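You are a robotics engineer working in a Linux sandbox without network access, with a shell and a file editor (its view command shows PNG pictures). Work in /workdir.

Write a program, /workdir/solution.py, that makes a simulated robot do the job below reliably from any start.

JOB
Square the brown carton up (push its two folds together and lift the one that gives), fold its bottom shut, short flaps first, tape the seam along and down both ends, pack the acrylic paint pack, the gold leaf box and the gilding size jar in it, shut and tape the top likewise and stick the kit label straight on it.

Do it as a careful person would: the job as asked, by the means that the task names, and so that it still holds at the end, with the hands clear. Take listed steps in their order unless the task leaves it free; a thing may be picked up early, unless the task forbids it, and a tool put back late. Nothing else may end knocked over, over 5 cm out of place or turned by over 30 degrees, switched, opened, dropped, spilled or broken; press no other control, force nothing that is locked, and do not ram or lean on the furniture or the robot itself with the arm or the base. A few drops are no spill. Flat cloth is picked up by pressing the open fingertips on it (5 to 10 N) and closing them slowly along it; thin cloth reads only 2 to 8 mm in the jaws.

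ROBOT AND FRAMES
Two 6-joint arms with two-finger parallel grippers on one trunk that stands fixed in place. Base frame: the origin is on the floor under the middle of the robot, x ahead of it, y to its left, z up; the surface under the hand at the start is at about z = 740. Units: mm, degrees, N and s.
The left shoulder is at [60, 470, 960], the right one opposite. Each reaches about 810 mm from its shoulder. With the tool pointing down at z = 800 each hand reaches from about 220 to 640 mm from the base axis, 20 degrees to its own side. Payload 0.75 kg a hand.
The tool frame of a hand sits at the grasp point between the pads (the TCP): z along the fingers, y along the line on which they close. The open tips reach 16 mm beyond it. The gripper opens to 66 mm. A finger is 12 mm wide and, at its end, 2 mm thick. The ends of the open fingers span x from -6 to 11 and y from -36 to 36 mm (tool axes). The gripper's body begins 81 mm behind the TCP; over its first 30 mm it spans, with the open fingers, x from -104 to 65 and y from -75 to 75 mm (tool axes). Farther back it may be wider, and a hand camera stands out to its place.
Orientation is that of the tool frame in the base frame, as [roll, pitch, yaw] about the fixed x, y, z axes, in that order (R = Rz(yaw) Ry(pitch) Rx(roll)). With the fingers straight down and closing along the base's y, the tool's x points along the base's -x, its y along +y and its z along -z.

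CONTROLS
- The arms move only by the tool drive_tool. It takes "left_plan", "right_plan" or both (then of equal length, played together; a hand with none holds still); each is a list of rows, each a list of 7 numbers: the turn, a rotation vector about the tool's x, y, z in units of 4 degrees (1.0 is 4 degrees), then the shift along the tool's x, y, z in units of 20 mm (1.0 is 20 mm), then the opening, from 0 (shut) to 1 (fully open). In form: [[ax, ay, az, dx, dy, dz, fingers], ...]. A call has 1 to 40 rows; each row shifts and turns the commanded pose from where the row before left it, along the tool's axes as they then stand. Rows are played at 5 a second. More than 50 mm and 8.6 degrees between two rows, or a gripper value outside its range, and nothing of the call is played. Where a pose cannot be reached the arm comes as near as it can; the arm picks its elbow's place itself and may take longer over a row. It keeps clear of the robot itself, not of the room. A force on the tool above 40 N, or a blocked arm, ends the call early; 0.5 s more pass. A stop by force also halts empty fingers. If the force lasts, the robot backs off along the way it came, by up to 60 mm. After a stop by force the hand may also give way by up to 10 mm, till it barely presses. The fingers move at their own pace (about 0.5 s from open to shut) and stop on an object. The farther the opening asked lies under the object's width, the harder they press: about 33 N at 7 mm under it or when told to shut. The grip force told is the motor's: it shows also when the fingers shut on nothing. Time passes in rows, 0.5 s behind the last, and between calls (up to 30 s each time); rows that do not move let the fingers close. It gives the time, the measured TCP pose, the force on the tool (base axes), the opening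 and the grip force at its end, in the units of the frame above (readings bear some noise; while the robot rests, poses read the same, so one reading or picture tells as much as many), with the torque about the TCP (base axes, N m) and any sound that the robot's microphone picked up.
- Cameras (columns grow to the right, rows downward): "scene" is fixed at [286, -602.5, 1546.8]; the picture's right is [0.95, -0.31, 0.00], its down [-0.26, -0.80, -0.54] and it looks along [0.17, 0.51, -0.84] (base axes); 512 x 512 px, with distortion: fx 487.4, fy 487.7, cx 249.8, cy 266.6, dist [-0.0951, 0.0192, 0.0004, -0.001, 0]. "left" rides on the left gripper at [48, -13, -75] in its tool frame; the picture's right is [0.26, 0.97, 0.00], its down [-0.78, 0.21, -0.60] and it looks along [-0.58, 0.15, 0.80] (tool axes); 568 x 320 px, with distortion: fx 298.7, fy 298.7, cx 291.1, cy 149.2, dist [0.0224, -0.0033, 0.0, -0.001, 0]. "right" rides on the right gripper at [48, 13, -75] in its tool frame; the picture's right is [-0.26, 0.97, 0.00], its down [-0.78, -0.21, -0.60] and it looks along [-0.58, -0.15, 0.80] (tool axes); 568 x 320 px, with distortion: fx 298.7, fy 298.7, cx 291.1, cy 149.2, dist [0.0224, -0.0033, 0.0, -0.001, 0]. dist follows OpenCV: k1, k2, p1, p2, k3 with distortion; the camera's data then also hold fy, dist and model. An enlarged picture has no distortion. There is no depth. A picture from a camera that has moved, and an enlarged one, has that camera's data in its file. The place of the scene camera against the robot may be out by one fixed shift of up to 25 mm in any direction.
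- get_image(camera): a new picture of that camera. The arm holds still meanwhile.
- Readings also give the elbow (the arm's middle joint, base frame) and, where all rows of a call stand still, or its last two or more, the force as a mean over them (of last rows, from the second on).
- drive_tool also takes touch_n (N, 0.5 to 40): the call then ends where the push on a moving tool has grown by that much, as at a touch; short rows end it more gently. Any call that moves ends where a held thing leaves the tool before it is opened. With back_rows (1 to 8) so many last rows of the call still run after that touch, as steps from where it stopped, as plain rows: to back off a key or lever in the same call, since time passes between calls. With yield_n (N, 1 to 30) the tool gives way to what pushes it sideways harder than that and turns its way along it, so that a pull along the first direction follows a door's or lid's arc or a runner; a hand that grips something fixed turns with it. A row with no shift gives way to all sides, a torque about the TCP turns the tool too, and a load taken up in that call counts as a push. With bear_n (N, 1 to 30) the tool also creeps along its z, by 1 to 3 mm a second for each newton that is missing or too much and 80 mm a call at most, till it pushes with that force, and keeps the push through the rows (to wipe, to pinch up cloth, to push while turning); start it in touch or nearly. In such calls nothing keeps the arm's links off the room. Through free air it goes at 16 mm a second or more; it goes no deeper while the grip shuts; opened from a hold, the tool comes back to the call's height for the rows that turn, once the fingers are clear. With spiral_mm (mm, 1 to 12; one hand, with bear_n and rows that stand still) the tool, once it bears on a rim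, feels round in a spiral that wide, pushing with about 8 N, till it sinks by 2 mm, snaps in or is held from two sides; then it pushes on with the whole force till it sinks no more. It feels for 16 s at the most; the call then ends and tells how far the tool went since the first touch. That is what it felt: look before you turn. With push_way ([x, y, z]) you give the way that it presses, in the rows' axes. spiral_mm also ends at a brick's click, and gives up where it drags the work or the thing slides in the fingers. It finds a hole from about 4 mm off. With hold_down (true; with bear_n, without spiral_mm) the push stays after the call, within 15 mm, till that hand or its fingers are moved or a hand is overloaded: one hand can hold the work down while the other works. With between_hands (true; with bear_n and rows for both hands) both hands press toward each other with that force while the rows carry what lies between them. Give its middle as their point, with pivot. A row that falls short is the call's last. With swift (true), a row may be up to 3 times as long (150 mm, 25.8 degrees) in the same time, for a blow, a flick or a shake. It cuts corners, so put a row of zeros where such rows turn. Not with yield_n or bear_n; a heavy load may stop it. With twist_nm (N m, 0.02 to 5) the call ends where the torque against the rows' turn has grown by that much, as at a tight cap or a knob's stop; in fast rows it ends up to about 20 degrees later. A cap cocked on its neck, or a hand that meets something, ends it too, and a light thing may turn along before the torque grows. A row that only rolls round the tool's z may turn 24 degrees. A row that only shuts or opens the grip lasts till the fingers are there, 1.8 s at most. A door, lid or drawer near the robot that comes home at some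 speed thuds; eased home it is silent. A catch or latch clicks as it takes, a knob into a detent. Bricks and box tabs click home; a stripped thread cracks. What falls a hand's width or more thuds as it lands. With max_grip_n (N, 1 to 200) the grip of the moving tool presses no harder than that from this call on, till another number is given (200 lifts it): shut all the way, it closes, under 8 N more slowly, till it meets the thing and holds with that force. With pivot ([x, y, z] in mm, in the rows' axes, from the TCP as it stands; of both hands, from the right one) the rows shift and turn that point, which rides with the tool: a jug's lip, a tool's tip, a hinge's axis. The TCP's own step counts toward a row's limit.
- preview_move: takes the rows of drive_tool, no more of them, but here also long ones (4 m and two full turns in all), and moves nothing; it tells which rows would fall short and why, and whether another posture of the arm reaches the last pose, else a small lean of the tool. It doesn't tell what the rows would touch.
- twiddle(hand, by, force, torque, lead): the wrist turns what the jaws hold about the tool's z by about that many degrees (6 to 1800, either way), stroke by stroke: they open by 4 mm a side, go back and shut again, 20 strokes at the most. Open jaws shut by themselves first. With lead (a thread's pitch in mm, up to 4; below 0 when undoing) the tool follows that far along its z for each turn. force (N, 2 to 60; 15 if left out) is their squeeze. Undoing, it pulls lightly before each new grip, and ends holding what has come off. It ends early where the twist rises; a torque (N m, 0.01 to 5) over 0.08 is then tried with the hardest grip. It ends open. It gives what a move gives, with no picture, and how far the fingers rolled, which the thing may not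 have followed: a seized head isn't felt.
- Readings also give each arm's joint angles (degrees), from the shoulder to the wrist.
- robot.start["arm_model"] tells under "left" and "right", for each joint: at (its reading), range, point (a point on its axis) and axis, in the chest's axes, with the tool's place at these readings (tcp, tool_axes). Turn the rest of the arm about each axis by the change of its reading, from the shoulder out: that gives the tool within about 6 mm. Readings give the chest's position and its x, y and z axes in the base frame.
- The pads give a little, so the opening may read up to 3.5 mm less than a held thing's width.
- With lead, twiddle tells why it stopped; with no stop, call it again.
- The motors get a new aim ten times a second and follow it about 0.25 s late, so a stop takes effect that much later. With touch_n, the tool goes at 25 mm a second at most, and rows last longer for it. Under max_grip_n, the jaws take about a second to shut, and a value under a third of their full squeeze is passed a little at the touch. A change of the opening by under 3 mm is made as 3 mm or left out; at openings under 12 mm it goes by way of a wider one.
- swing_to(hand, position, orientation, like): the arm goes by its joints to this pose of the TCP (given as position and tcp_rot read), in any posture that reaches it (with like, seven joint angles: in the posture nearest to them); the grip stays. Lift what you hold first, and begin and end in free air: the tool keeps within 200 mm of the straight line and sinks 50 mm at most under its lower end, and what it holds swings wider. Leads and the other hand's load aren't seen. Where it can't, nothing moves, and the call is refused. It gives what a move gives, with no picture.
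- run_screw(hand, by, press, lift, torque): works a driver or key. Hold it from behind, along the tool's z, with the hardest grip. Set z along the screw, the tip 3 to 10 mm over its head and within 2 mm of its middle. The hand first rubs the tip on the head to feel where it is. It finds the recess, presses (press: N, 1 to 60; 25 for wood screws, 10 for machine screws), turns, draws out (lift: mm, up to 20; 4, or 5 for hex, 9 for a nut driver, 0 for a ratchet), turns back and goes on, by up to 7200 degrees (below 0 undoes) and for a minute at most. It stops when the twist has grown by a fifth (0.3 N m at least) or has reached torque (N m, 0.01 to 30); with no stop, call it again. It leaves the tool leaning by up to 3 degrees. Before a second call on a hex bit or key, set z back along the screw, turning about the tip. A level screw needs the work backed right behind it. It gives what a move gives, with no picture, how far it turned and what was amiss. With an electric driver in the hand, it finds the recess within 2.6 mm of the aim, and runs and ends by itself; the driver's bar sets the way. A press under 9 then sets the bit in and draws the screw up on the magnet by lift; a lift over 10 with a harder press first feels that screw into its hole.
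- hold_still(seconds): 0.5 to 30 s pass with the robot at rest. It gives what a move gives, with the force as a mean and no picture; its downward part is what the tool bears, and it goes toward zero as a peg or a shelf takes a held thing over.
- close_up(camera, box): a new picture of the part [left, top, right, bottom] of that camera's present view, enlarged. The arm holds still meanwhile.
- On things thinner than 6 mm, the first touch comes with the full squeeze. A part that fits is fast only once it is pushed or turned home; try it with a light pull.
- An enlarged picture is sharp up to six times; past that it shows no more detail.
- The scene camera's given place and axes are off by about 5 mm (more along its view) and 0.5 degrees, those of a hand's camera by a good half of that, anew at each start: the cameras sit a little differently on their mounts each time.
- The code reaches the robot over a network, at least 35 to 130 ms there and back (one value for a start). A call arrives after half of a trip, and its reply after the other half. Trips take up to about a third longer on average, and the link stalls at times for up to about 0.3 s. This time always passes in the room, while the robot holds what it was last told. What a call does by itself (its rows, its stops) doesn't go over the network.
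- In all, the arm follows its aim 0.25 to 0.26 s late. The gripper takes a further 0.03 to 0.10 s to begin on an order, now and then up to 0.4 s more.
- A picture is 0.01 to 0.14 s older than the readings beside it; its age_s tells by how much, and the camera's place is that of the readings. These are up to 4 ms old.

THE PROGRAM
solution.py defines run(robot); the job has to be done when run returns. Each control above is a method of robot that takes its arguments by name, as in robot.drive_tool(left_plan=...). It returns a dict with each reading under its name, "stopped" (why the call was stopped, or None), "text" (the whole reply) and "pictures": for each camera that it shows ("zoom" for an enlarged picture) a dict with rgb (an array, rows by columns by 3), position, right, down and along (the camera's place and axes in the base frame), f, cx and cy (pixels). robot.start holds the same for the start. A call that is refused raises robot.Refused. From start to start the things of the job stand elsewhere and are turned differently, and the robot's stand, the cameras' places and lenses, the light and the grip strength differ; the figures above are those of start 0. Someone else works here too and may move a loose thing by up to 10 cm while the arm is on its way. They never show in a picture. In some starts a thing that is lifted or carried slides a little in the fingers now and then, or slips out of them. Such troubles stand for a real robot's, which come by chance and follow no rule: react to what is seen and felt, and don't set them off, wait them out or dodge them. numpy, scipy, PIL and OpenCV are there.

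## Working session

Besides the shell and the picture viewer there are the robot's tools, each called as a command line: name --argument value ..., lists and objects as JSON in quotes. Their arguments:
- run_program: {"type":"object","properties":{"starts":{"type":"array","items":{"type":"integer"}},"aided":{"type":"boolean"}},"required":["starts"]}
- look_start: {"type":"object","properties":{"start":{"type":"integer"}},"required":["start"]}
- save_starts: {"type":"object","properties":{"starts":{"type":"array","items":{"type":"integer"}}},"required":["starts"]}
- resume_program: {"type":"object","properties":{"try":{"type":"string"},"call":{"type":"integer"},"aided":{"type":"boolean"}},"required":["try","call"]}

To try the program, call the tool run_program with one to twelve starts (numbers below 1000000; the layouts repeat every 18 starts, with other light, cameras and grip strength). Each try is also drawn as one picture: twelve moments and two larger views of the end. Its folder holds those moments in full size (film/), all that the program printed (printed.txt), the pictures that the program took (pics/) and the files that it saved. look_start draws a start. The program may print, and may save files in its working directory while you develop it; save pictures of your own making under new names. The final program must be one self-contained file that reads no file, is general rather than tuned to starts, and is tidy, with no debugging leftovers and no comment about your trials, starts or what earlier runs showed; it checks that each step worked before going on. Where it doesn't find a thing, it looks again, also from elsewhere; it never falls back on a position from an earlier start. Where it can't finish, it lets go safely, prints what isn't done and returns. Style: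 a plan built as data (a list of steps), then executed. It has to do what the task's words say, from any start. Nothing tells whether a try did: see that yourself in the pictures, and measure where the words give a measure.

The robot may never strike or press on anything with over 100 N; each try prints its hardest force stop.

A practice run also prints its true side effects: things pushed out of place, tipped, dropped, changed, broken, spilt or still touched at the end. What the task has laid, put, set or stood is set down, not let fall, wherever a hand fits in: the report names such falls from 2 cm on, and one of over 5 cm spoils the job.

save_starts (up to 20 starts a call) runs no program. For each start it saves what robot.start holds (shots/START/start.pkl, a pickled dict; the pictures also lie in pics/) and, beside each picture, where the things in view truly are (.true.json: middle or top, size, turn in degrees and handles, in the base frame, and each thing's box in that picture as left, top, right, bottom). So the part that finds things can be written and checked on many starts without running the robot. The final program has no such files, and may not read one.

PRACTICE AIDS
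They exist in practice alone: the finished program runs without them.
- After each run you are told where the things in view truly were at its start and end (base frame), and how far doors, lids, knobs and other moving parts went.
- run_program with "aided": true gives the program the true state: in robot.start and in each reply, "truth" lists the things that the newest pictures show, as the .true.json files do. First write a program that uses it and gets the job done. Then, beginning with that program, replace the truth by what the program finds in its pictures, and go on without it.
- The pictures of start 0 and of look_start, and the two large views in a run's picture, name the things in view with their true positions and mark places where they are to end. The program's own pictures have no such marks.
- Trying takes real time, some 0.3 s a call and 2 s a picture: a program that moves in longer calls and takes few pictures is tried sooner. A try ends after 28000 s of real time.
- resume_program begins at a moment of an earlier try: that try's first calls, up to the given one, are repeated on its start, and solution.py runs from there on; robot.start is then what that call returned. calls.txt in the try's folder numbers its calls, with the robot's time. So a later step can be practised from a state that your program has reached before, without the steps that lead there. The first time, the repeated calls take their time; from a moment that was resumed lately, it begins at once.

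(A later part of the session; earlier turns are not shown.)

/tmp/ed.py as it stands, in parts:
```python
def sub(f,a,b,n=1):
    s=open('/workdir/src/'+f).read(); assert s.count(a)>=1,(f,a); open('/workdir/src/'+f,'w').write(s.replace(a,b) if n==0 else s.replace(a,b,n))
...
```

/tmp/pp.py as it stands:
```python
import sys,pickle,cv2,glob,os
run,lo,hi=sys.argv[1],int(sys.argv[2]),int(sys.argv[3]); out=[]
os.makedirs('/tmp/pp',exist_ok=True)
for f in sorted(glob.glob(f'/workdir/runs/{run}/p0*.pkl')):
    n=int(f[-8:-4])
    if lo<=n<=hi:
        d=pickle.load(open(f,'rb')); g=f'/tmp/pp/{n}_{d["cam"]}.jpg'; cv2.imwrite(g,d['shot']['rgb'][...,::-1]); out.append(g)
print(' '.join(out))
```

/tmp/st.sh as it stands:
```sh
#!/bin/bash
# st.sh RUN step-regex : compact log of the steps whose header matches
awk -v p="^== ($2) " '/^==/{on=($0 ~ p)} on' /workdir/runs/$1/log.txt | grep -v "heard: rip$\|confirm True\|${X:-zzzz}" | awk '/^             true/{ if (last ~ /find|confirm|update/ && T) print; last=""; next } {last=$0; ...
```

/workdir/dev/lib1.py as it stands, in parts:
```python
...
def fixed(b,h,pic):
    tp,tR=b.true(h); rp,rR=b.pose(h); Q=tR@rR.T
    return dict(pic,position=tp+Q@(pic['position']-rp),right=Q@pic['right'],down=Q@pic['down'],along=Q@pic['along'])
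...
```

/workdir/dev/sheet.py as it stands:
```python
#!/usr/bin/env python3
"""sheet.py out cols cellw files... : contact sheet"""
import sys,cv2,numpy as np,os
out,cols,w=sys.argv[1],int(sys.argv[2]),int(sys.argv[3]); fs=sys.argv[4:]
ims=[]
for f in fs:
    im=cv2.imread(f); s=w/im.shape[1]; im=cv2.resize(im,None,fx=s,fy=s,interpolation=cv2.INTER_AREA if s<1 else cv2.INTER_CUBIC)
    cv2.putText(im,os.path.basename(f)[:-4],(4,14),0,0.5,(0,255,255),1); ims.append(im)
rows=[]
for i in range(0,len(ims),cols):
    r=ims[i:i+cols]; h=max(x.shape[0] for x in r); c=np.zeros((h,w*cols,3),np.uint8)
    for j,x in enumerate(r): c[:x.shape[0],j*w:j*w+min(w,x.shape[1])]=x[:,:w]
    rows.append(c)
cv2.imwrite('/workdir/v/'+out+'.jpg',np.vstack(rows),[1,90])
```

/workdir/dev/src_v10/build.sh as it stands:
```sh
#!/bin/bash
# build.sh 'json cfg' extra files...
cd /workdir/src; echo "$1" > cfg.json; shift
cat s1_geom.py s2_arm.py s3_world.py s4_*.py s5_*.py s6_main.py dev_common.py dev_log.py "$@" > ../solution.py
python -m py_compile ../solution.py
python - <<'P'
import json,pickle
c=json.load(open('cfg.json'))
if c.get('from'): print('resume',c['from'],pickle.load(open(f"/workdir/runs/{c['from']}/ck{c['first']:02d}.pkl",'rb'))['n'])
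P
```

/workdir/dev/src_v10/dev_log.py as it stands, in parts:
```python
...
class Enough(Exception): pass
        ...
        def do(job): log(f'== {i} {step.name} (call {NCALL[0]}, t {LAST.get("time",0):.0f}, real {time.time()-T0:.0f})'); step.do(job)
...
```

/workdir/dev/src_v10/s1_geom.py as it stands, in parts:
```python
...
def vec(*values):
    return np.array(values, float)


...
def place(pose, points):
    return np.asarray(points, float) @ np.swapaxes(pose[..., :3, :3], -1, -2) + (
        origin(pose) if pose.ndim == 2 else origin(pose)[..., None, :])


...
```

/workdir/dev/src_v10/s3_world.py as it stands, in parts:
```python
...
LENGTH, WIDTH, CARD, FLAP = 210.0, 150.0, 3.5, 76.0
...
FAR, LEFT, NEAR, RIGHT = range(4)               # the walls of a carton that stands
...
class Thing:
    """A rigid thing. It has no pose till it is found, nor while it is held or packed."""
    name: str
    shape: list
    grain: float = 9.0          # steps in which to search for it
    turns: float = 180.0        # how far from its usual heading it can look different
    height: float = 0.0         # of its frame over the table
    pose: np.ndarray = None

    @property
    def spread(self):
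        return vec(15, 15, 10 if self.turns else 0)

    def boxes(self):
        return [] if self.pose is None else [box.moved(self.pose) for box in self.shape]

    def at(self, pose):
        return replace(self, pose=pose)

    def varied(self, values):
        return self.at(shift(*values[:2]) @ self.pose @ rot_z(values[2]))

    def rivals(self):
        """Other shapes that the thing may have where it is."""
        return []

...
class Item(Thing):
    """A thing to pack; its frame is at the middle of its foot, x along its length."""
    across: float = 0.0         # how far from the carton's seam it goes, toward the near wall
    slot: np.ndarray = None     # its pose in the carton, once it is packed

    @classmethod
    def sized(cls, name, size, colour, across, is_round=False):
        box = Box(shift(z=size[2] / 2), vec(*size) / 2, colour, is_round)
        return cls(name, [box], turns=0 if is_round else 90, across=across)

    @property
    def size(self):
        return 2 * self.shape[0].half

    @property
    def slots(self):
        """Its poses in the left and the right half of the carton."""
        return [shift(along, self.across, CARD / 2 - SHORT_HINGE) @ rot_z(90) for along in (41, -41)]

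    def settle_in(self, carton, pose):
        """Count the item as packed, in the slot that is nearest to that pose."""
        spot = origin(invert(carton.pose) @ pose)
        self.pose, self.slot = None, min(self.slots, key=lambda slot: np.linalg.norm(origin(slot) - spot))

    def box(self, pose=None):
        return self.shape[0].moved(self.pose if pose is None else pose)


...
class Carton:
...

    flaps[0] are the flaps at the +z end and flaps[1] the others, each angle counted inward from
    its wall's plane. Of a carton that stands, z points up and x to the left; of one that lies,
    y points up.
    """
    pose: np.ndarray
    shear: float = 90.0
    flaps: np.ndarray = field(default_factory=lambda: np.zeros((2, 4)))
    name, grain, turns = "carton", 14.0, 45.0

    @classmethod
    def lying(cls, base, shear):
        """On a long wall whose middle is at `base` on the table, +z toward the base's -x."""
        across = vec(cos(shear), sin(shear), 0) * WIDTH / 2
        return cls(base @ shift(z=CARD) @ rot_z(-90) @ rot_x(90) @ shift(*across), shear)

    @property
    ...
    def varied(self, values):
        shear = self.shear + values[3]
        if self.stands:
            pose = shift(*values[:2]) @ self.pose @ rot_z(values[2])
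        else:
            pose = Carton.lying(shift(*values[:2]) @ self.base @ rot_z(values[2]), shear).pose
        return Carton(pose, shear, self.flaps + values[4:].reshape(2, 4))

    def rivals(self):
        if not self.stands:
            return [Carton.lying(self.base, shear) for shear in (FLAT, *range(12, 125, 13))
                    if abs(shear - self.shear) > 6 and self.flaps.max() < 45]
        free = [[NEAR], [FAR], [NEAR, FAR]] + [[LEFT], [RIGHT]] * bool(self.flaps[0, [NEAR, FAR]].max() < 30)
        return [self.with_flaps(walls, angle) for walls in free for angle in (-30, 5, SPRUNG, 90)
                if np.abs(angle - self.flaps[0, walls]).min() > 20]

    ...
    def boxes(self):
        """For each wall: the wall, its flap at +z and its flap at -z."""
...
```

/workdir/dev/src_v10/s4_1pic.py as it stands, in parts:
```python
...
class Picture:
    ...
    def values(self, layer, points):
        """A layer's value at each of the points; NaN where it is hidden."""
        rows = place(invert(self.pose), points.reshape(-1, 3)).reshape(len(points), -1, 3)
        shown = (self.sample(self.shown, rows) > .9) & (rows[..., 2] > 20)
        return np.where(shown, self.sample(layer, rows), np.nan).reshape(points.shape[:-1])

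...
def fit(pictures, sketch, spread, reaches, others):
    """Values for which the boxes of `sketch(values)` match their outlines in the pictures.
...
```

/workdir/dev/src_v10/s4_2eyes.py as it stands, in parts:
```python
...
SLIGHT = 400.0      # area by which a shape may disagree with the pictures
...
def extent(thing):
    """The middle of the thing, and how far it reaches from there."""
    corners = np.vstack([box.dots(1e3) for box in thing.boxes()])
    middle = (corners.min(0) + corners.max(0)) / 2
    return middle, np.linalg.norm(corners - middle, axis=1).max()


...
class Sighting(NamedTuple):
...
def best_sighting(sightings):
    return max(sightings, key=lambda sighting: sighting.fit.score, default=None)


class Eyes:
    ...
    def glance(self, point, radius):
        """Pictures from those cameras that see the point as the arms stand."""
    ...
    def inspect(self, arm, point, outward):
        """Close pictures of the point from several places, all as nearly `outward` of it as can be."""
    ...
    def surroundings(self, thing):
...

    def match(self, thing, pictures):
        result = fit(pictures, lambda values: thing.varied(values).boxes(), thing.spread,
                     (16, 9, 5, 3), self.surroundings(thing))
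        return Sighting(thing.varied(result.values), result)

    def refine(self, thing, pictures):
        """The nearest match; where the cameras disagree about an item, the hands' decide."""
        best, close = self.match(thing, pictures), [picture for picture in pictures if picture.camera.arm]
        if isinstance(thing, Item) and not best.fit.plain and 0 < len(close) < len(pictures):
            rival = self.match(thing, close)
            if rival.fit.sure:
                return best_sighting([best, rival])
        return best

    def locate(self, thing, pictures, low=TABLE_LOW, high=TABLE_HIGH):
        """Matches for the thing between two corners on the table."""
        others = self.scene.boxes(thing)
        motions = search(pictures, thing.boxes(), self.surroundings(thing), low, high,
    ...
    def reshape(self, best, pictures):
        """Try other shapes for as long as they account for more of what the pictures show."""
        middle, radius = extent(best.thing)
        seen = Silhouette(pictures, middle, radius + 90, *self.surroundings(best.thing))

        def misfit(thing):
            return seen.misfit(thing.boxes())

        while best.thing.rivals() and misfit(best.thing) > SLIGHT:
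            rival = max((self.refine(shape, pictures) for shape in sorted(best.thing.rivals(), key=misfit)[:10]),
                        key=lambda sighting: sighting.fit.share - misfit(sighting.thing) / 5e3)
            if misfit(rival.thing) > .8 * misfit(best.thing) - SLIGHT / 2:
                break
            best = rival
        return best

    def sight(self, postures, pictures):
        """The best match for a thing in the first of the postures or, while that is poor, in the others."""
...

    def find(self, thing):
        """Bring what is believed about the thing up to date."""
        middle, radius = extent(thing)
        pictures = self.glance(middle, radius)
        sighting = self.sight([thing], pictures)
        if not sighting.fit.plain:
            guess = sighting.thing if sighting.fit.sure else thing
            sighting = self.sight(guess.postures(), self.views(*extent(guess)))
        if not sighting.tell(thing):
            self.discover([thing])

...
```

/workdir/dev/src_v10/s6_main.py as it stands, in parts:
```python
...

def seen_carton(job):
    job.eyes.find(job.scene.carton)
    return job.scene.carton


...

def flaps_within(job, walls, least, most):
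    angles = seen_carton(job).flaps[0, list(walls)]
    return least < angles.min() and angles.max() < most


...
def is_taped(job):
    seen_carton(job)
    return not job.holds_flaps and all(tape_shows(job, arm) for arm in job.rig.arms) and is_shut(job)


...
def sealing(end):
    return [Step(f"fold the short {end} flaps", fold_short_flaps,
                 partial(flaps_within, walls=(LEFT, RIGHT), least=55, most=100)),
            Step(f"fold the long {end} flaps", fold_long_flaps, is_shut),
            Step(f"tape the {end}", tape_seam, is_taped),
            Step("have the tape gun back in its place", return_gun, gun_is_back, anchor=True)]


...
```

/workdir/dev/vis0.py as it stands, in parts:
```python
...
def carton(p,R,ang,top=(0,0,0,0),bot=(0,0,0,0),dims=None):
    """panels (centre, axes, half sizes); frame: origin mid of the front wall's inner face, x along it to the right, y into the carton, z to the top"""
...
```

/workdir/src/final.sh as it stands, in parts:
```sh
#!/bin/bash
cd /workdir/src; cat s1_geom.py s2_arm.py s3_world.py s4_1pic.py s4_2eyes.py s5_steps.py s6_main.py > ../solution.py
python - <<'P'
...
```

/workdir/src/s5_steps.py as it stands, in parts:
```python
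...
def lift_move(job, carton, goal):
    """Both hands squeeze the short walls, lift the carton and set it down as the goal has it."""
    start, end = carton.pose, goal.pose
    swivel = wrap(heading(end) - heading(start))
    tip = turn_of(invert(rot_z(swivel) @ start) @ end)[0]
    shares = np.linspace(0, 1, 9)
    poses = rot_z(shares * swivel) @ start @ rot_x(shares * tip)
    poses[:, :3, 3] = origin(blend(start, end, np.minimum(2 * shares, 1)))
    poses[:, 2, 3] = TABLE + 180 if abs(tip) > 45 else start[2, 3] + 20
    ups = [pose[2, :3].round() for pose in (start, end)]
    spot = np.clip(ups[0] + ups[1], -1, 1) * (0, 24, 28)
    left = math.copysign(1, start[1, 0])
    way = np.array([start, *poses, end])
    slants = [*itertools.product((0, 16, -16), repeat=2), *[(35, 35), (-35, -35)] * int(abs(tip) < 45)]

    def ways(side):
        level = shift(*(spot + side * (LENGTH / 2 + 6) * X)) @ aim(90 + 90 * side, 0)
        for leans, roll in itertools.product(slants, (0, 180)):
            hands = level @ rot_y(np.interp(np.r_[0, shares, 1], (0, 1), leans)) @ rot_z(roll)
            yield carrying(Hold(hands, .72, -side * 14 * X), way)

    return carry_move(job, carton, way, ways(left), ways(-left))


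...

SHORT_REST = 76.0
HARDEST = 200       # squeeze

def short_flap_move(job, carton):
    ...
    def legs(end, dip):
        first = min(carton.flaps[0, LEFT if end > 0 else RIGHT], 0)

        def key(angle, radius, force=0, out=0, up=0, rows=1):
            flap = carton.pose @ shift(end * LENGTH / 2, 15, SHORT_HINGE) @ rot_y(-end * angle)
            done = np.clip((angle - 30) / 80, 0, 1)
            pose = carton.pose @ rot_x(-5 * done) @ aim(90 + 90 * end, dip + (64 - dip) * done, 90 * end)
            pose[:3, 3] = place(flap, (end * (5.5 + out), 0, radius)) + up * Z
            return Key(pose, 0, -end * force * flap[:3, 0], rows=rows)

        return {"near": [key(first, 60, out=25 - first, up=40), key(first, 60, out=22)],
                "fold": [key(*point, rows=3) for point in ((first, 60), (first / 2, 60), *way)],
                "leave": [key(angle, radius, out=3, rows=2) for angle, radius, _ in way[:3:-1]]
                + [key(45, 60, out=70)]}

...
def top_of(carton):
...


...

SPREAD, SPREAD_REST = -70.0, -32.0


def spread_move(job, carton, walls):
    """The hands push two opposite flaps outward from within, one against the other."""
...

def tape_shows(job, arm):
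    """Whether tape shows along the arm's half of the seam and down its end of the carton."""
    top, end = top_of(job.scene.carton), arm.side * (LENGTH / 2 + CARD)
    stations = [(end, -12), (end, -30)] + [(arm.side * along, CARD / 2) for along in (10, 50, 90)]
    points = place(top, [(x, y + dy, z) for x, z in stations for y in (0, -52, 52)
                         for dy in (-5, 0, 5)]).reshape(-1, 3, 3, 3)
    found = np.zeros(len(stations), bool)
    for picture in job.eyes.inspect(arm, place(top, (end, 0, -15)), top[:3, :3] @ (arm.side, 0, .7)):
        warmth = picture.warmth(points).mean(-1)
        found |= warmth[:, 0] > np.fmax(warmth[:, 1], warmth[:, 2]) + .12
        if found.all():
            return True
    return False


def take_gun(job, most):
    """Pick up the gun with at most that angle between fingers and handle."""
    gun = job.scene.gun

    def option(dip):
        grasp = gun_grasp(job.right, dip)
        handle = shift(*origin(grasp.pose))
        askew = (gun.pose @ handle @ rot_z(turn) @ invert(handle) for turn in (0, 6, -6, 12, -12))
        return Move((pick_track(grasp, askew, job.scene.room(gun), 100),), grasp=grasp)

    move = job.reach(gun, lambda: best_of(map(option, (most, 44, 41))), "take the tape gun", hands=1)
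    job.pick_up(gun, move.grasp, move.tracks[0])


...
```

```bash
cd /workdir; cat src/s2_arm.py
```

```text
# ---------------------------------------------------------------------------- the arms

TIP, PADS = 16.0, 14.0                          # fingertips beyond the TCP, and beyond the pads' middle
JAWS = 66.0
ELBOW, FOREARM, HAND = vec(59.55, 0, 300), 300.0, 199.8 + TIP
JOINT_LOW, JOINT_HIGH = vec(-175, -104, 2, -175, -105, -175), vec(175, 70, 178, 175, 126, 175)
JOINT_AXIS = (2, 1, 1, 2, 1, 2)
JOINT_SWEEP = vec(9, 9, 7, 3.5, 3.5, 2)         # mm that the arm moves for a degree
SAG = vec(0, .145, .125, .5, .35, 0)            # degrees per N m of the arm's own weight
GIVE = vec(.66, .115, .126, .4, .7, 2.7)        # degrees per N m of load
FRICTION = vec(.18, .65, .4, .12, .12, .25)     # degrees by which a joint trails
MASSES = ((1, .79, (41.7, 0, 210)), (2, .32, (0, 0, 105)), (3, .41, (0, 0, -45)),
          (4, .12, (0, 0, 45)), (5, .85, (-12, 0, 105 - HAND)))

UPPER_ARM_BALLS = np.array([(0, 0, z, 48) for z in range(0, 300, 55)] + [(45, 0, 300, 62)], float)
FOREARM_BALLS = np.array([(0, 0, z, 38) for z in range(50, 280, 45)] + [(0, 0, 300, 45)], float)
PALM_BALLS = np.array(
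    [(x, y, -100, 16) for x in (-16, 16) for y in np.linspace(-61, 61, 7)]
    + [(50, y, -94, 17) for y in (-12, 12)]
    + [(x, y, z, 19) for x, z in ((-86, -116), (-64, -128), (-42, -136)) for y in (-6, 6)]
    + [(0, 0, z, 42) for z in (-140, -175)], float)
FINGER_BALLS = np.array(
    [(x, 2, -2, 3) for x in (-4, 6)] + [(x, 5, -16, 5) for x in (-7, 8)]
    + [(x, 9, -33, 7) for x in (-11, 11)] + [(x, 12, -50, 9) for x in (-14, 0, 14)]
    + [(x, 16, -72, 12) for x in (-16, 0, 16)], float)


@dataclass
class Load:
    """What a hand holds, in the hand's frame."""
    balls: np.ndarray = field(default_factory=lambda: np.zeros((0, 4)))
    weight: float = 0.0
    centre: np.ndarray = field(default_factory=NOWHERE.copy)
    contact: np.ndarray = field(default_factory=NOWHERE.copy)    # where pushes act


class Arm:
    """Kinematics of one arm, and the orders that bring its soft joints to where they are wanted.

    A row is six true joint angles, the opening of the jaws and the force to push with.
    """

    def __init__(self, name):
        self.name = name
        self.side = 1 if name == "left" else -1
        self.shoulder = vec(60, 470 * self.side, 960)
        self.sense = vec(-self.side, 1, 1, -self.side, 1, -self.side)
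        self.offsets = np.zeros(6)      # true joint angles less those read
        self.read = np.zeros(6)
        self.width = JAWS
        self.row = np.zeros(10)         # the row last aimed at
        self.ordered = np.zeros(6)      # the joint angles last ordered for it
        self.trail = np.zeros(6)        # which way each joint went last
        self.trim = np.zeros(6)         # a correction of the orders that holds near one place
        self.trimmed_at = np.zeros(6)
        self.load = Load()

    @property
    def joints(self):
        return self.read + self.offsets

    @property
    def pose(self):
        return self.hand(self.joints)

    @property
    def target(self):
        return self.hand(self.row[:6])

    @property
    def miss(self):
        """From where the hand is to where it is aimed."""
        return origin(self.target) - origin(self.pose)

    @property
    def push(self):
        return self.row[7:]

    @property
    def is_free(self):
        return not self.push.any() and not self.load.weight

    def links(self, joints):
        """The frame behind each joint; the last is the hand's."""
        steps = (shift(*self.shoulder), shift(), shift(*ELBOW), shift(z=FOREARM), shift(),
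                 shift(z=HAND))
        frames, frame = [], np.eye(4)
        for i, step in enumerate(steps):
            frame = frame @ step @ spin(JOINT_AXIS[i], self.sense[i] * joints[..., i])
            frames.append(frame)
        return np.stack(frames, -3)

    def hand(self, joints):
        return self.links(joints)[..., 5, :, :]

    def axes(self, links):
        return np.stack([self.sense[i] * links[..., i, :3, a]
                         for i, a in enumerate(JOINT_AXIS)], -2)

    def solve(self, poses):
        """Joint angles for the poses, wrist bent forward and wrist flipped; NaN out of reach."""
        reach = origin(poses) - HAND * poses[..., :3, 2] - self.shoulder
        span, upper = np.linalg.norm(reach, axis=-1), np.linalg.norm(ELBOW)
        crank = np.degrees(math.atan2(ELBOW[0], ELBOW[2]))
        with np.errstate(invalid="ignore"):
            bend = np.arccos((span ** 2 - upper ** 2 - FOREARM ** 2) / (2 * upper * FOREARM))
            rise = np.arccos((upper ** 2 + span ** 2 - FOREARM ** 2) / (2 * upper * span))
        waist = azimuth(reach.T)
        lean = np.degrees(np.arccos(reach[..., 2] / span) - rise) - crank
        elbow = np.degrees(bend) + crank
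        wrist = np.swapaxes(rot_z(waist) @ rot_y(lean + elbow), -1, -2) @ poses
        joints = self.sense * np.stack([
            waist, lean, elbow, azimuth(wrist[..., :2, 2].T),
            np.degrees(np.arccos(np.clip(wrist[..., 2, 2], -1, 1))),
            azimuth((wrist[..., 2, :2] * (-1, 1)).T)], -1)
        return np.stack([joints, wrap(joints * (1, 1, 1, 1, -1, 1) + (0, 0, 0, 180, 0, 180))])

    def follow(self, poses, start):
        """Joint angles along a row of poses, each nearest to the one before."""
        path = []
        for pair in np.swapaxes(self.solve(poses), 0, 1):
            steps = wrap(pair - start)
            start = start + steps[np.argmin(np.abs(steps).sum(1))]
            path.append(start)

    def balls(self, joints, grip, load=None):
        """The arm as balls: upper arm first, then forearm and palm, then fingers, then the load."""
        links = self.links(joints)
        parts = [place_balls(links[..., link, :, :], balls) for link, balls in
                 ((1, UPPER_ARM_BALLS), (2, FOREARM_BALLS), (5, PALM_BALLS))]
        opened = shift() + np.multiply.outer(grip * JAWS / 2, shift(y=1) - shift())
        parts += [place_balls(links[..., 5, :, :] @ np.diag([1, side, 1, 1]) @ opened, FINGER_BALLS)
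                  for side in (1, -1)]
        parts.append(place_balls(links[..., 5, :, :], (load or self.load).balls))
        return np.concatenate(parts, -2)

    def body(self, load=None):
        return self.balls(self.joints, self.width / JAWS, load)

    def torques(self, links, point, force):
        arms = (point[..., None, :] - origin(links)) / 1000
        return (np.cross(self.axes(links), arms) * force[..., None, :]).sum(-1)

    def orders_for(self, rows):
        """Joint angles to order for the rows, allowing for weight, friction, load and push."""
        joints, links = rows[:, :6], self.links(rows[:, :6])
        trails = []
        for step in np.diff(joints, axis=0, prepend=self.row[None, :6]):
            self.trail = np.clip(self.trail + step / .15, -1, 1)
            trails.append(self.trail)
        self.row = rows[-1].copy()

        def torques(link, point, force):
            return self.torques(links, place(links[:, link], [point])[:, 0], force)

        weight = sum(torques(link, point, 9.81 * mass * Z) * (np.arange(6) <= link)
                     for link, mass, point in MASSES)
        load = (torques(5, self.load.contact, rows[:, 7:])
                + torques(5, self.load.centre, self.load.weight * Z))
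        return joints - self.offsets + SAG * weight + GIVE * load + FRICTION * trails + self.trim_for(joints)

    def trim_for(self, joints):
        return np.multiply.outer(np.interp(sweep(joints - self.trimmed_at), (120, 300), (1, 0)), self.trim)

    def take_reading(self, reply):
        self.width = reply[self.name + "_gripper_width"]
        self.read = np.delete(reply[self.name + "_joint angles"], 2)
        pose = shift(*reply[self.name + "_position"])
        pose[:3, :3] = Rotation.from_euler(
            "xyz", reply[self.name + "_tcp_rot"], degrees=True).as_matrix()
        finer = self.follow((pose @ shift(z=TIP))[None], self.read)[0]
        if np.abs(finer - self.read).max() < .3:
            self.read = finer

    def start_afresh(self):
        """Take the place where the arm stands as its aim."""
        self.row = np.r_[self.joints, self.row[6], NOWHERE]
        self.ordered = self.read.copy()
        self.trim = np.zeros(6)


# ---------------------------------------------------------------------------- tracks and routes

FIRST_FOREARM_BALL = len(UPPER_ARM_BALLS)
FIRST_FINGER_BALL = FIRST_FOREARM_BALL + len(FOREARM_BALLS) + len(PALM_BALLS)
FAIR, AMPLE = 4.5, 12.0     # degrees or mm to spare that count as fair, and as plenty
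ROUTE_GAP, IN_THE_WAY = 22.0, 13.0
AT_A_PINCH = -2.0       # the least to spare for a move that has to follow on one already made
BENT = 11.0             # least bend of the wrist at which it follows rows well


class Key(NamedTuple):
    """A pose for a hand to go to, with its opening and push there and the speed on the way."""
    pose: np.ndarray
    grip: float
    push: np.ndarray = NOWHERE
    pace: float = 20.0      # mm a row
    rows: int = 1           # rows at the least


class Leg(NamedTuple):
    name: str
    arm: Arm
    stretches: list         # for each key, the rows from the key before up to it

    def reversed(self):
        return self._replace(stretches=[rows[::-1] for rows in self.stretches[::-1]])


class Track:
    """A hand's way through named legs of keys, solved for the joints.

    `spare` is the least that the way keeps from joint limits and from obstacles.
    """

    def __init__(self, arm, legs, room, start=None, load=None, may_flip=True):
        self.arm, self.load, self.spans = arm, load or Load(), {}
        last = next(iter(legs.values()))[0]
        if start is not None:
            last = Key(arm.hand(start[:6]), start[6], start[7:])
        poses, extras = [last.pose], [np.r_[last.grip, last.push]]
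        for name, keys in legs.items():
            self.spans[name] = []
            for key in keys:
                step = invert(last.pose) @ key.pose
                count = math.ceil(max(key.rows, np.linalg.norm(origin(step)) / key.pace,
                                      np.linalg.norm(turn_of(step)) / 5))
                shares = np.arange(1, count + 1) / count
                self.spans[name].append(slice(len(poses) - 1, len(poses) + count))
                poses.extend(blend(last.pose, key.pose, shares))
                extras.extend(extras[-1] + np.outer(shares, np.r_[key.grip, key.push] - extras[-1]))
                last = key
        self.rows, self.spare = None, -math.inf
        poses = np.array(poses)
        both = arm.solve(poses)
        if np.isnan(both).any():
            return
        firsts = both[:1 + may_flip, 0] if start is None else [start[:6]]
        paths = [arm.follow(poses, first) for first in firsts]
        path = max(paths, key=lambda p: min(joint_spare(p), AMPLE) - np.abs(p[:, 3]).mean() / 90)
        self.rows, self.spare = np.hstack([path, extras]), min(joint_spare(path), AMPLE)
        if self.spare > AT_A_PINCH:
            self.spare = min(self.spare, leeway(room.gaps(self.balls()).min()))

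    def balls(self):
        return self.arm.balls(self.rows[:, :6], self.rows[:, 6], self.load)

    def shifted(self, offset):
        """The same track, a little to one side; what keeps its shape is the way of the load's contact."""
        links = self.arm.links(self.rows[:, :6])
        spot, axes = place(links[:, 5], [self.load.contact]), self.arm.axes(links)
        slopes = np.concatenate([np.radians(np.cross(axes, spot - origin(links))), axes], -1)
        track = copy(self)
        track.rows = self.rows.copy()
        track.rows[:, :6] += np.linalg.solve(slopes @ np.swapaxes(slopes, 1, 2) + np.eye(6) / 50,
                                             slopes[..., :3] @ offset[:, None])[..., 0]
        return track

    def __getitem__(self, name):
        return Leg(name, self.arm, [self.rows[span] for span in self.spans[name]])


def joint_spare(path):
    """Degrees to spare to joint limits, to the stretched elbow and to a straight or whirling wrist."""
    whirl = np.abs(np.diff(path, axis=0)).max(initial=0)
    return min((path - JOINT_LOW).min() - 3, (JOINT_HIGH - path).min() - 3,
               path[:, 2].min() - 22, np.abs(path[:, 4]).min() - 5, 35 - whirl)


def leeway(gap):
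    """What a gap leaves to spare. The balls are roomy, so a slight overlap will do at a pinch."""
    return max(gap - 3, (gap + 4) / 8) if gap > -4 else gap + 4


def best_of(options, spare=lambda option: option.spare, patience=20):
    """The first option with plenty to spare, else the one with most. Once a fair one is found, only
    so many more are tried."""
    best, most = None, -math.inf
    for option in options:
        value = spare(option)
        if best is None or value > most + min(.5, abs(most) / 10):
            best, most = option, value
        patience -= most > FAIR
        if most >= AMPLE - .5 or patience < 0:
            break
    return best


def first_fair(options, spare=lambda option: option.spare):
    """The first option with a fair amount to spare, else the one with most."""
    return best_of(options, lambda option: min(3 * spare(option), AMPLE))


def first_possible(options):
    return best_of(options, lambda option: AMPLE if option.spare > 0 else option.spare)


def resample(rows, count):
    """`count` rows evenly along the given ones, less the first."""
    at = np.linspace(0, len(rows) - 1, count + 1)[1:]
    return np.column_stack([np.interp(at, np.arange(len(rows)), column) for column in rows.T])


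def sweep(joints):
    return np.linalg.norm(joints * JOINT_SWEEP, axis=-1)


def find_route(arm, goal, free_gap):
    """Waypoints in joint space from the arm's aim to the goal; `free_gap` rates joint angles."""
    ends = np.array([arm.row[:6], goal])
    end_gaps = np.minimum(free_gap(ends), ROUTE_GAP)

    def is_free(a, b):
        line = np.linspace(a, b, 2 + int(sweep(b - a) / 20))
        needed = (end_gaps[:, None] - 3 + sweep(line - ends[:, None]) / 10).min(0)
        return (free_gap(line) >= np.minimum(needed, ROUTE_GAP)).all()

    def usable(nodes):
        nodes = [n for n in nodes if joint_spare(n[None]) > 0]
        return [n for n in nodes if free_gap(n[None])[0] > ROUTE_GAP]

    nodes = list(ends) + usable(
        arm.follow((shift(z=up) @ arm.hand(end) @ back(away))[None], end)[0]
        for end in ends for up, away in ((0, 60), (60, 0), (60, 60), (140, 0), (140, 90), (240, 40)))
    verdicts, dice = {}, np.random.default_rng(0)
    for _ in range(8):
        costs = sweep(np.array(nodes)[:, None] - np.array(nodes)) + 100
        while True:
            for (i, j), free in verdicts.items():
                if not free:
                    costs[i, j] = costs[j, i] = 0
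            _, before = dijkstra(costs, indices=1, return_predecessors=True)
            if before[0] < 0:
                break
            way = [0]
            while way[-1] != 1:
                way.append(before[way[-1]])
            for edge in zip(way, way[1:]):
                if edge not in verdicts:
                    verdicts[edge] = is_free(nodes[edge[0]], nodes[edge[1]])
                if not verdicts[edge]:
                    break
            else:
                return [nodes[i] for i in way]
        shares = np.clip(dice.uniform(-.5, 1.5, (16, 6)), 0, 1)
        extra = ends[0] + shares * (ends[1] - ends[0]) + dice.normal(0, 15, (16, 6))
        extra[:, 1:3] = dice.uniform((-55, 50), (15, 125), (16, 2))
        nodes += usable(extra)
    raise NoWay(f"the {arm.name} arm finds no free way")


# ---------------------------------------------------------------------------- driving

class Rig:
    """Both arms of the robot, driven in true joint angles."""

    def __init__(self, robot):
        self.robot = robot
        self.left, self.right = self.arms = Arm("left"), Arm("right")
        self.note(robot.start)
        for arm in self.arms:
            arm.row[6] = min(arm.width / JAWS, 1)
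            arm.start_afresh()

    def other(self, arm):
        return self.right if arm is self.left else self.left

    def note(self, reply):
        for arm in self.arms:
            if arm.name + "_position" in reply:
                arm.take_reading(reply)
        return reply

    def call(self, control, **arguments):
        try:
            return self.note(getattr(self.robot, control)(**arguments))
        except self.robot.Refused as refusal:
            raise Refusal(f"{control} was refused: {refusal}") from None

    def wait(self, seconds):
        self.call("hold_still", seconds=seconds)

    def drive(self, rows, **options):
        """Play rows, given as {arm: rows}; steps too long for the robot are divided."""
        orders = {}
        for arm, own in rows.items():
            first = np.r_[arm.ordered, arm.row[6]]
            orders[arm] = np.vstack([first, np.c_[arm.orders_for(own), own[:, 6]]])
            arm.ordered = orders[arm][-1, :6]
        sizes = [np.abs(tool_steps(arm, own)) for arm, own in orders.items()]
        parts = np.ceil(np.max([np.maximum(np.linalg.norm(s[:, :3], axis=1) / 2,
                                           np.linalg.norm(s[:, 3:], axis=1) / 2.3)
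                                for s in sizes], 0) + 1e-9).astype(int)
        plans = {}
        for arm, own in orders.items():
            own = np.vstack([own[:1]] + [resample(own[i:i + 2], n) for i, n in enumerate(parts)])
            plans[arm.name + "_plan"] = np.c_[tool_steps(arm, own), own[1:, 6].clip(0, 1)].tolist()
        for i in range(0, parts.sum(), 40):
            reply = self.call("drive_tool", **{k: p[i:i + 40] for k, p in plans.items()}, **options)
            check_stop(reply, rows)

    def play(self, *legs, **options):
        """Drive the arms through their legs, key by key in step with each other."""
        rows = {leg.arm: [] for leg in legs}
        for stretches in zip(*(leg.stretches for leg in legs)):
            count = max(map(len, stretches)) - 1
            for leg, stretch in zip(legs, stretches):
                rows[leg.arm].extend(resample(stretch, count))
        self.drive({arm: np.array(own) for arm, own in rows.items()}, **options)

    def settle(self, *arms, within=1.0):
        """Trim the orders till the hands stand at their aims, apart from the way they push."""
        for _ in range(4):
            errors = {}
            for arm in arms:
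                miss, push = arm.miss, arm.push
                held_off = push * (miss @ push) / (push @ push + 1e-9)
                if np.linalg.norm(miss - held_off) > within:
                    wanted = arm.follow((shift(*-held_off) @ arm.target)[None], arm.row[:6])[0]
                    errors[arm] = np.clip(np.nan_to_num(wanted - arm.joints), -3, 3)
            if not errors:
                return
            for arm, error in errors.items():
                arm.trim, arm.trimmed_at = arm.trim_for(arm.row[:6]) + error, arm.row[:6]
                arm.trail = np.clip(arm.trail + error / .15, -1, 1)
            self.drive({arm: arm.row[None] for arm in errors})

    def swing(self, arm, joints):
        """Go to joint angles near by as an absolute order, which also sets the wrist's posture;
        tells whether the robot has taken the order."""
        row, ordered = arm.row, arm.orders_for(np.r_[joints, arm.row[6], NOWHERE][None])[0]
        pose = arm.hand(ordered) @ back(TIP)
        angles = Rotation.from_matrix(pose[:3, :3]).as_euler("xyz", degrees=True)
        try:
            reply = self.call("swing_to", hand=arm.name, position=origin(pose).tolist(),
                              orientation=angles.tolist(), like=np.insert(ordered, 2, 0).tolist())
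        except Refusal:
            arm.row = row
            return False
        arm.ordered = ordered
        check_stop(reply, [arm])
        return True

    def travel(self, arm, goal, room, grip=None):
        """Bring an arm to joint angles on a way that is clear of the room and the other arm."""
        grip = arm.row[6] if grip is None else grip
        other, widest = self.other(arm).body(), max(grip, arm.width / JAWS)

        def free_gap(joints):
            balls = arm.balls(joints, widest)
            return np.minimum(room.gaps(balls, strict=True), ball_gaps(balls, other) - 10)

        arm.trim = np.zeros(6)
        for _ in range(3):
            if self.take_route(arm, find_route(arm, goal, free_gap), grip):
                return
            arm.start_afresh()
        raise Trouble(f"the {arm.name} arm does not follow its way")

    def take_route(self, arm, route, grip):
        """Tells whether the arm has got to the route's end."""
        for index, stretch in enumerate(split_route(route)):
            if index:
                self.swing(arm, stretch[0])
            path = np.vstack([eased(a, b) for a, b in zip([arm.row[:6]] + stretch[1:], stretch[1:])])
            grips = np.linspace(arm.row[6], grip, len(path) + 1)[1:]
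            self.drive({arm: np.c_[path, grips, np.zeros((len(path), 3))]})
            if sweep(arm.joints - stretch[-1]) > 40:
                if np.linalg.norm(arm.miss) > 60 or not self.swing(arm, stretch[-1]):
                    return False
        return True


def check_stop(reply, arms):
    if reply["stopped"]:
        for arm in arms:
            arm.start_afresh()
        raise Trouble(f"a move was stopped: {reply['stopped']}")


def split_route(route):
    """Rows get stuck where the wrist is straight, so leave gaps there for swings."""
    stretches = [[route[0]]]
    for a, b in zip(route, route[1:]):
        if a[4] * b[4] < 0:
            shares = np.clip((a[4] - np.sign(a[4]) * vec(BENT, -BENT)) / (a[4] - b[4]), 0, 1)
            stretches[-1].append(a + shares[0] * (b - a))
            stretches.append([a + shares[1] * (b - a)])
        stretches[-1].append(b)
    return stretches


def eased(a, b):
    """Joint angles from one set to the other, starting and ending slowly."""
    count = 2 + int(max(sweep(b - a) / 32, np.abs(b - a)[3:].sum() / 8))
    shares = np.arange(1, count + 1) / count
    return a + np.outer(shares - sin(360 * shares) / 12, b - a)


def tool_steps(arm, orders):
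    """The robot's rows, less the opening, that lead from each set of joint angles to the next."""
    poses = arm.hand(orders[:, :6]) @ back(TIP)
    steps = invert(poses[:-1]) @ poses[1:]
    return np.c_[turn_of(steps) / 4, origin(steps) / 20]
```

```bash
cd /workdir; python dev/sheet.py a 2 700 $(python /tmp/pp.py 112_start1025 357 366); T=1 W=170 /tmp/st.sh 112_start1025 '7' | head -60
```

```text
== 7 tape the bottom (call 287, t 672)
 302 lift r [422 -506 856] e[-2 0.8 -3] r0.7 F[1 -1 -10] w21.8
 310 seat r [355 -315 1063] e[0.8 -2.3 -3] r0.4 F[-6 -2 -7] w21.8
 311 round r [479 -308 1046] e[0.4 -1.4 -4.7] r0.6 F[-7 -4 -6] w21.8
 315 update None [107/118 d1.5 n2 p2] up [370.3 -153.1 866.5] az 122.3 tilt 0 sh 88 fl [90 90 90 90] [3 1 -0 -0]
 true up [370.2 -154.1 866.2] az 122.9 tilt 0 sh 87 fl [90 90 90 90] [0 0 -1 0]
 317 in_hand [88/171 p3] [3.5 1.3 0.5 0.1 -1.2 -0.8] nominal [-141 3 -38] seen [-142 1 -41] true slant -85 roller [-142 -1 -40]
 heard: rip, rip, rip
 321 start r [440 -249 1107] e[-0.6 -3.7 0.1] r0.6 F[7 2 3] w21.8
 heard: rip, rip
 322 roll r [393 -169 1108] e[4 -4.3 1.8] r0.6 F[-2 -6 1] w21.8
 323 away l [345 -110 975] e[6.2 1.2 -1] r0.6 F[0 1 -5] w61.2
 330 press l [385 -71 925] e[-2.5 0.3 -0.9] r0.6 F[7 -8 17] w0.0
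 330 update None [96/108 d2.1 n2 p2] up [369.5 -152.7 866.5] az 122.3 tilt 0 sh 88 fl [90 90 90 90] [3 1 -0 -0]
 true up [369.8 -154.1 866.2] az 122.8 tilt 0 sh 87 fl [90 90 90 90] [3 0 -1 0]
 332 in_hand [49/114 p3] [2.6 1.6 2.8 0.5 -0.4 -0.1] nominal [-6 -2 16] seen [-6 -3 12] true slant -94 roller [-7 -4 13]
 heard: rip, rip, rip, rip
 heard: rip, rip
 heard: snap
 338 finish r [289 1 1060] e[-1 -1.8 0.3] r1.2 F[-1 16 0] w22.1
 347 down r [423 -509 760] e[-0.9 -2.7 -0.4] r0.7 F[-4 0 2] w21.8
 350 find None [331/350 d0.7 n1 p3] up [370.9 -156.5 866.5] az 123.3 tilt 0 sh 88 fl [90 90 90 90] [1 2 0 0]
 true up [370.7 -156.3 866.4] az 123.9 tilt 0 sh 87 fl [90 90 90 90] [1 0 0 -0]
 357 tape_shows True (2 calls)
 359 tape_shows False (6 calls)
!! Setback at 'tape the bottom': it has not worked
 true up [372.5 -158.1 866.3] az 123.9 tilt 0 sh 87 fl [90 90 90 90] [1 0 0 -0]
 367 away r [519 -286 1023] e[1.9 -0.3 -0.8] r0.2 F[2 -1 -4] w65.6
 368 away l [224 88 1092] e[1 -0.8 -1.9] r0.3 F[-4 9 -5] w66.0
 368 find None [309/327 d0.8 n1 p3] up [370.8 -157 866.5] az 123.2 tilt 0 sh 87 fl [90 90 90 90] [0 2 1 1]
 true up [370.7 -156.3 866.3] az 123.9 tilt 0 sh 87 fl [90 90 90 90] [1 0 0 -0]
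 371 find None [315/331 d0.8 n1 p3] up [370.8 -157 866.5] az 123.2 tilt 0 sh 87 fl [90 90 90 90] [0 2 2 1]
 true up [370.7 -156.3 866.3] az 123.9 tilt 0 sh 87 fl [90 90 90 90] [1 0 0 -0]
 374 find None [319/333 d0.8 n1 p3] up [370.8 -156.8 866.5] az 123.2 tilt 0 sh 87 fl [90 90 90 90] [0 2 2 1]
 true up [370.7 -156.3 866.3] az 123.9 tilt 0 sh 87 fl [90 90 90 90] [1 0 0 -0]
 377 find None [322/333 d0.7 n1 p3] up [370.8 -156.7 866.5] az 123.3 tilt 0 sh 87 fl [90 90 90 90] [0 2 2 1]
 true up [370.7 -156.3 866.3] az 123.9 tilt 0 sh 87 fl [90 90 90 90] [1 0 0 -0]
 380 tape_shows True (2 calls)
 382 tape_shows True (2 calls)
 384 find None [318/330 d0.9 n1 p3] up [370.8 -156.6 866.5] az 123.3 tilt 0 sh 88 fl [90 90 90 90] [0 3 2 2]
 true up [370.8 -156.3 866.3] az 123.9 tilt 0 sh 87 fl [90 90 90 90] [0 0 0 -0]
```

View /workdir/v/a.jpg

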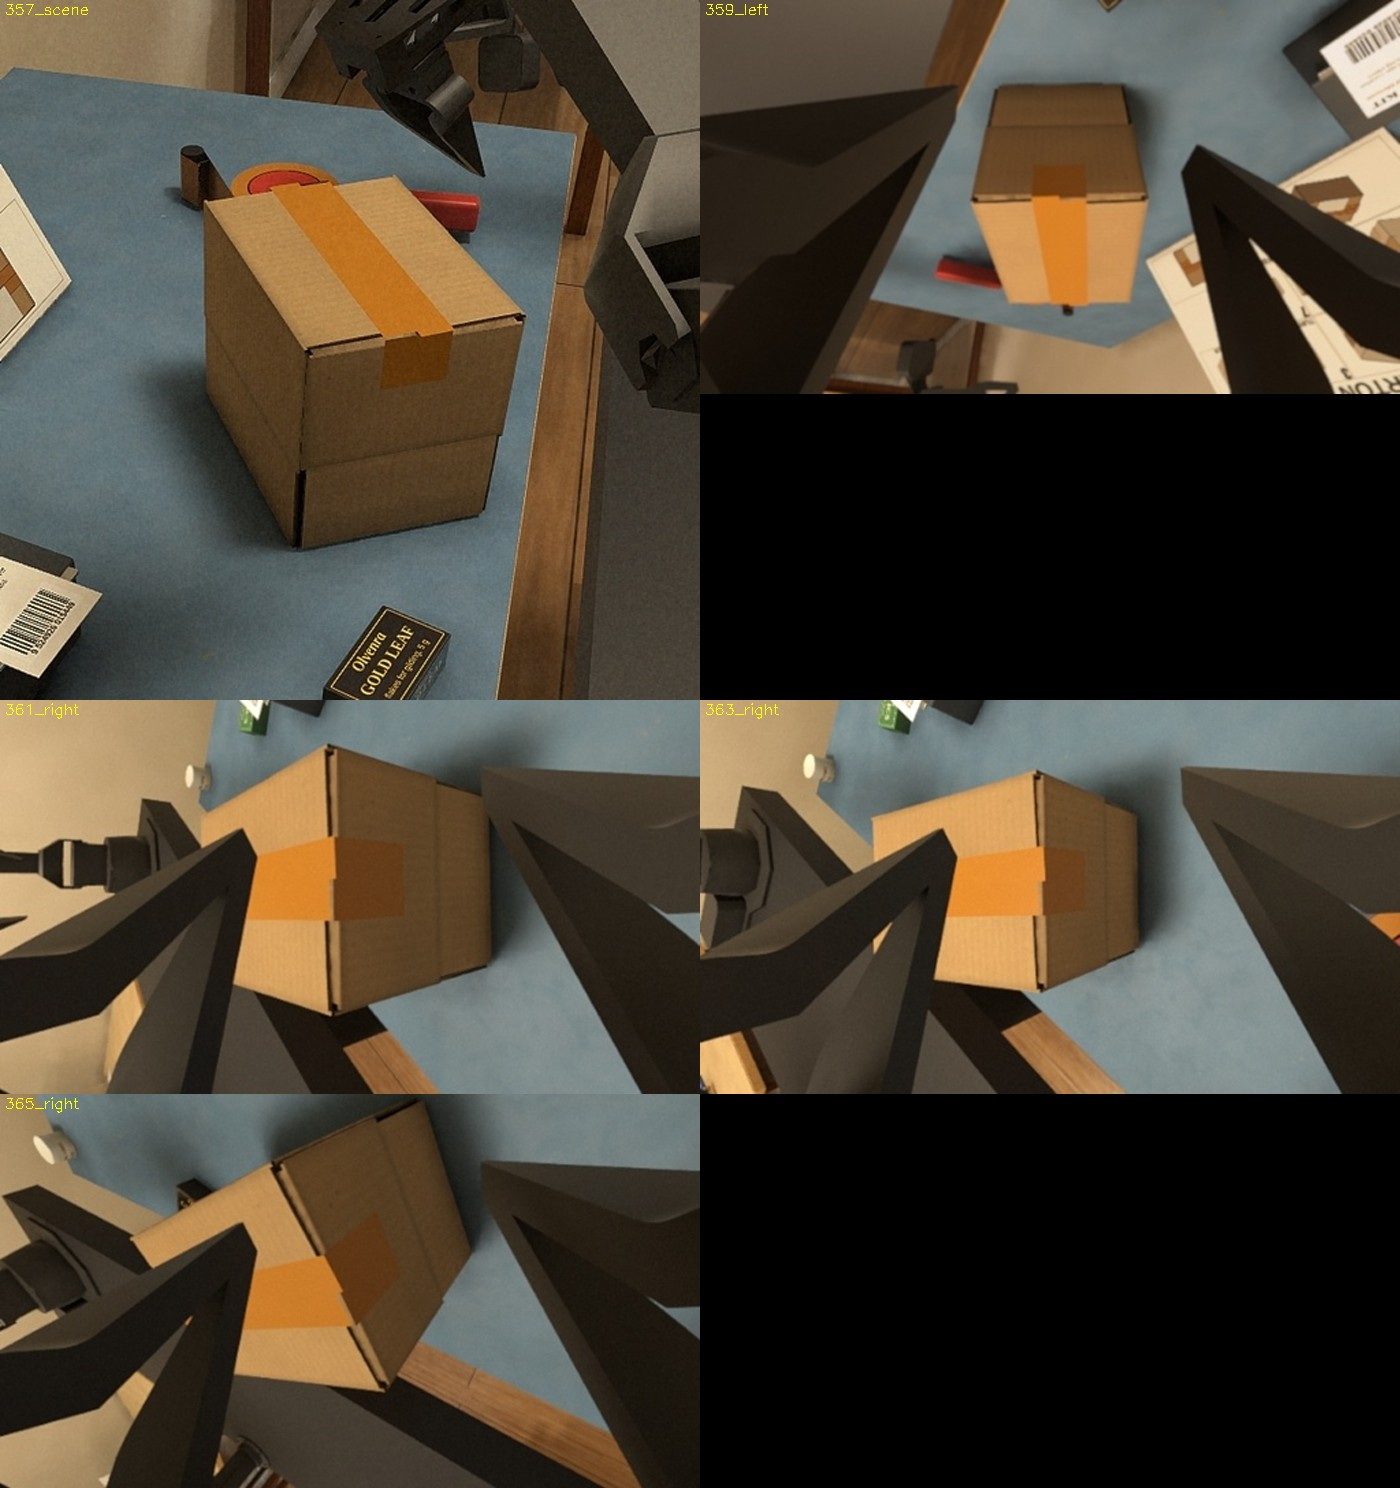

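```bash
cd /workdir; cat /tmp/ed.py; cp -r src dev/src_v11; cat > /tmp/e1.py <<'E'
exec(open('/tmp/ed.py').read())
import os; os.chdir('/workdir/src')
f='s4_2eyes.py'
sub(f,'''    def match(self, thing, pictures):
        result = fit(pictures, lambda values: thing.varied(values).boxes(), thing.spread,
                     (16, 9, 5, 3), self.surroundings(thing))
        return Sighting(thing.varied(result.values), result)

    def refine(self, thing, pictures):
        """The nearest match; where the cameras disagree about an item, the hands' decide."""
        best, close = self.match(thing, pictures), [picture for picture in pictures if picture.camera.arm]
        if isinstance(thing, Item) and not best.fit.plain and 0 < len(close) < len(pictures):
            rival = self.match(thing, close)
            if rival.fit.sure:
                return best_sighting([best, rival])
        return best
''','''    def refine(self, thing, pictures):
        """The nearest match. The fixed camera may be out by the thing's slack, so that the hands' decide."""
        def sketch(values):
            self.fixed.error = error + np.r_[values[-2:], np.zeros(4)]
            return thing.varied(values[:-2]).boxes()

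        error = self.fixed.error
        result = fit(pictures, sketch, np.r_[thing.spread, thing.slack, thing.slack], (16, 9, 5, 3),
                     self.surroundings(thing))
        self.fixed.error = error
        return Sighting(thing.varied(result.values[:-2]), result)
''')
sub(f,'''        while best.thing.rivals() and misfit(best.thing) > SLIGHT:
            rival =''','''        while best.thing.rivals() and misfit(best.thing) > SLIGHT:
            best = self.refine(best.thing, pictures)
            rival =''')
sub(f,'''    def find(self, thing):
        """Bring what is believed about the thing up to date."""
        middle, radius = extent(thing)
        pictures = self.glance(middle, radius)
        sighting = self.sight([thing], pictures)
        if not sighting.fit.plain:''','''    def find(self, thing, all_round=False):
        """Bring what is believed about the thing up to date, by a glance if that will do."""
        sighting = self.sight([thing], self.glance(*extent(thing)))
        if all_round or not sighting.fit.plain:''')
f='s3_world.py'
sub(f,'''    pose: np.ndarray = None

    @property
    def spread(self):
        return vec(15, 15, 10''','''    pose: np.ndarray = None
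    slack = 0.0

    @property
    def spread(self):
        return vec(15, 15, 10''')
sub(f,'''    slot: np.ndarray = None     # its pose in the carton, once it is packed
''','''    slot: np.ndarray = None     # its pose in the carton, once it is packed
    slack = 6.0                 # the jaws fit round it closely, so the fixed camera is trusted less
''')
sub(f,'''name, grain, turns = "carton", 14.0, 45.0''','''name, grain, turns, slack = "carton", 14.0, 45.0, 0.0''')
f='s5_steps.py'
sub(f,'''start[2, 3] + 20
''','''start[2, 3] + 20 * (not carton.stands_on_bottom)
''')
sub(f,'''    """Both hands squeeze the short walls, lift the carton and set it down as the goal has it."""''',
'''    """Both hands squeeze the short walls and take the carton to the goal; on its shut bottom it slides."""''')
sub(f,'''        first = min(carton.flaps[0, LEFT if end > 0 else RIGHT], 0)
''','''        first = min(carton.flaps[0, LEFT if end > 0 else RIGHT], SPREAD_REST * carton.stands_on_bottom)
''')
sub(f,'''SHORT_REST = 76.0
''','''SHORT_REST, SPREAD, SPREAD_REST = 76.0, -70.0, -32.0        # angles of the flaps
''')
sub(f,'''SPREAD, SPREAD_REST = -70.0, -32.0


''','')
a=open(f).read(); i=a.index('def tape_shows'); j=a.index('def take_gun')
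open(f,'w').write(a[:i]+'''def tape_shows(job):
    """Whether tape shows along the seam and down both ends; each hand looks from its own end."""
    top, end = top_of(job.scene.carton), LENGTH / 2 + CARD
    stations = [*itertools.product((end, -end), (-12, -30)), *((x, CARD / 2) for x in range(-90, 91, 36))]
    points = place(top, [(x, y + dy, z) for x, z in stations for y in (0, -52, 52)
                         for dy in (-5, 0, 5)]).reshape(-1, 3, 3, 3)
    (along, up), found = np.transpose(stations), np.zeros(len(stations), bool)
    for arm in job.rig.arms:
        own = arm.side * along > 0
        for picture in job.eyes.inspect(arm, place(top, (arm.side * end, 0, -15)), top[:3, :3] @ (arm.side, 0, .7)):
            warmth = picture.warmth(points).mean(-1)
            found |= (own | (up > 0)) & (warmth[:, 0] > np.fmax(warmth[:, 1], warmth[:, 2]) + .12)
            if found[own].all():
                break
    return found.all()


'''+a[j:])
f='s6_main.py'
sub(f,'''all(tape_shows(job, arm) for arm in job.rig.arms) and''','''tape_shows(job) and''')
sub(f,'''def seen_carton(job):
    job.eyes.find(job.scene.carton)''','''def seen_carton(job, all_round=False):
    job.eyes.find(job.scene.carton, all_round)''')
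sub(f,'''def flaps_within(job, walls, least, most):
    angles = seen_carton(job).flaps''','''def flaps_within(job, walls, least, most, all_round=False):
    angles = seen_carton(job, all_round).flaps''')
sub(f,'''least=55, most=100))''','''least=55, most=100, all_round=True))''')
E
python /tmp/e1.py; cd src; grep -n "SPREAD" s5_steps.py | head; ./build.sh '{"rec":1,"from":"112_start1017","first":21,"upto":24}'
```

```text
def sub(f,a,b,n=1):
    s=open('/workdir/src/'+f).read(); assert s.count(a)>=1,(f,a); open('/workdir/src/'+f,'w').write(s.replace(a,b) if n==0 else s.replace(a,b,n))
def between(f,a,b,new):
    s=open('/workdir/src/'+f).read(); i=s.index(a); j=s.index(b,i) if b else len(s); open('/workdir/src/'+f,'w').write(s[:i]+new+s[j:])
603:SHORT_REST, SPREAD, SPREAD_REST = 76.0, -70.0, -32.0        # angles of the flaps
613:        first = min(carton.flaps[0, LEFT if end > 0 else RIGHT], SPREAD_REST * carton.stands_on_bottom)
749:    angles = np.linspace(0, SPREAD, 8)
775:    job.scene.carton = carton.with_flaps(walls, SPREAD_REST)
1056:    spread = carton.with_flaps(range(4), SPREAD_REST)
1057:    move = Move(sum((m.tracks for m in moves), ()), (carton.with_flaps(range(4), SPREAD),),
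resume 112_start1017 784
```

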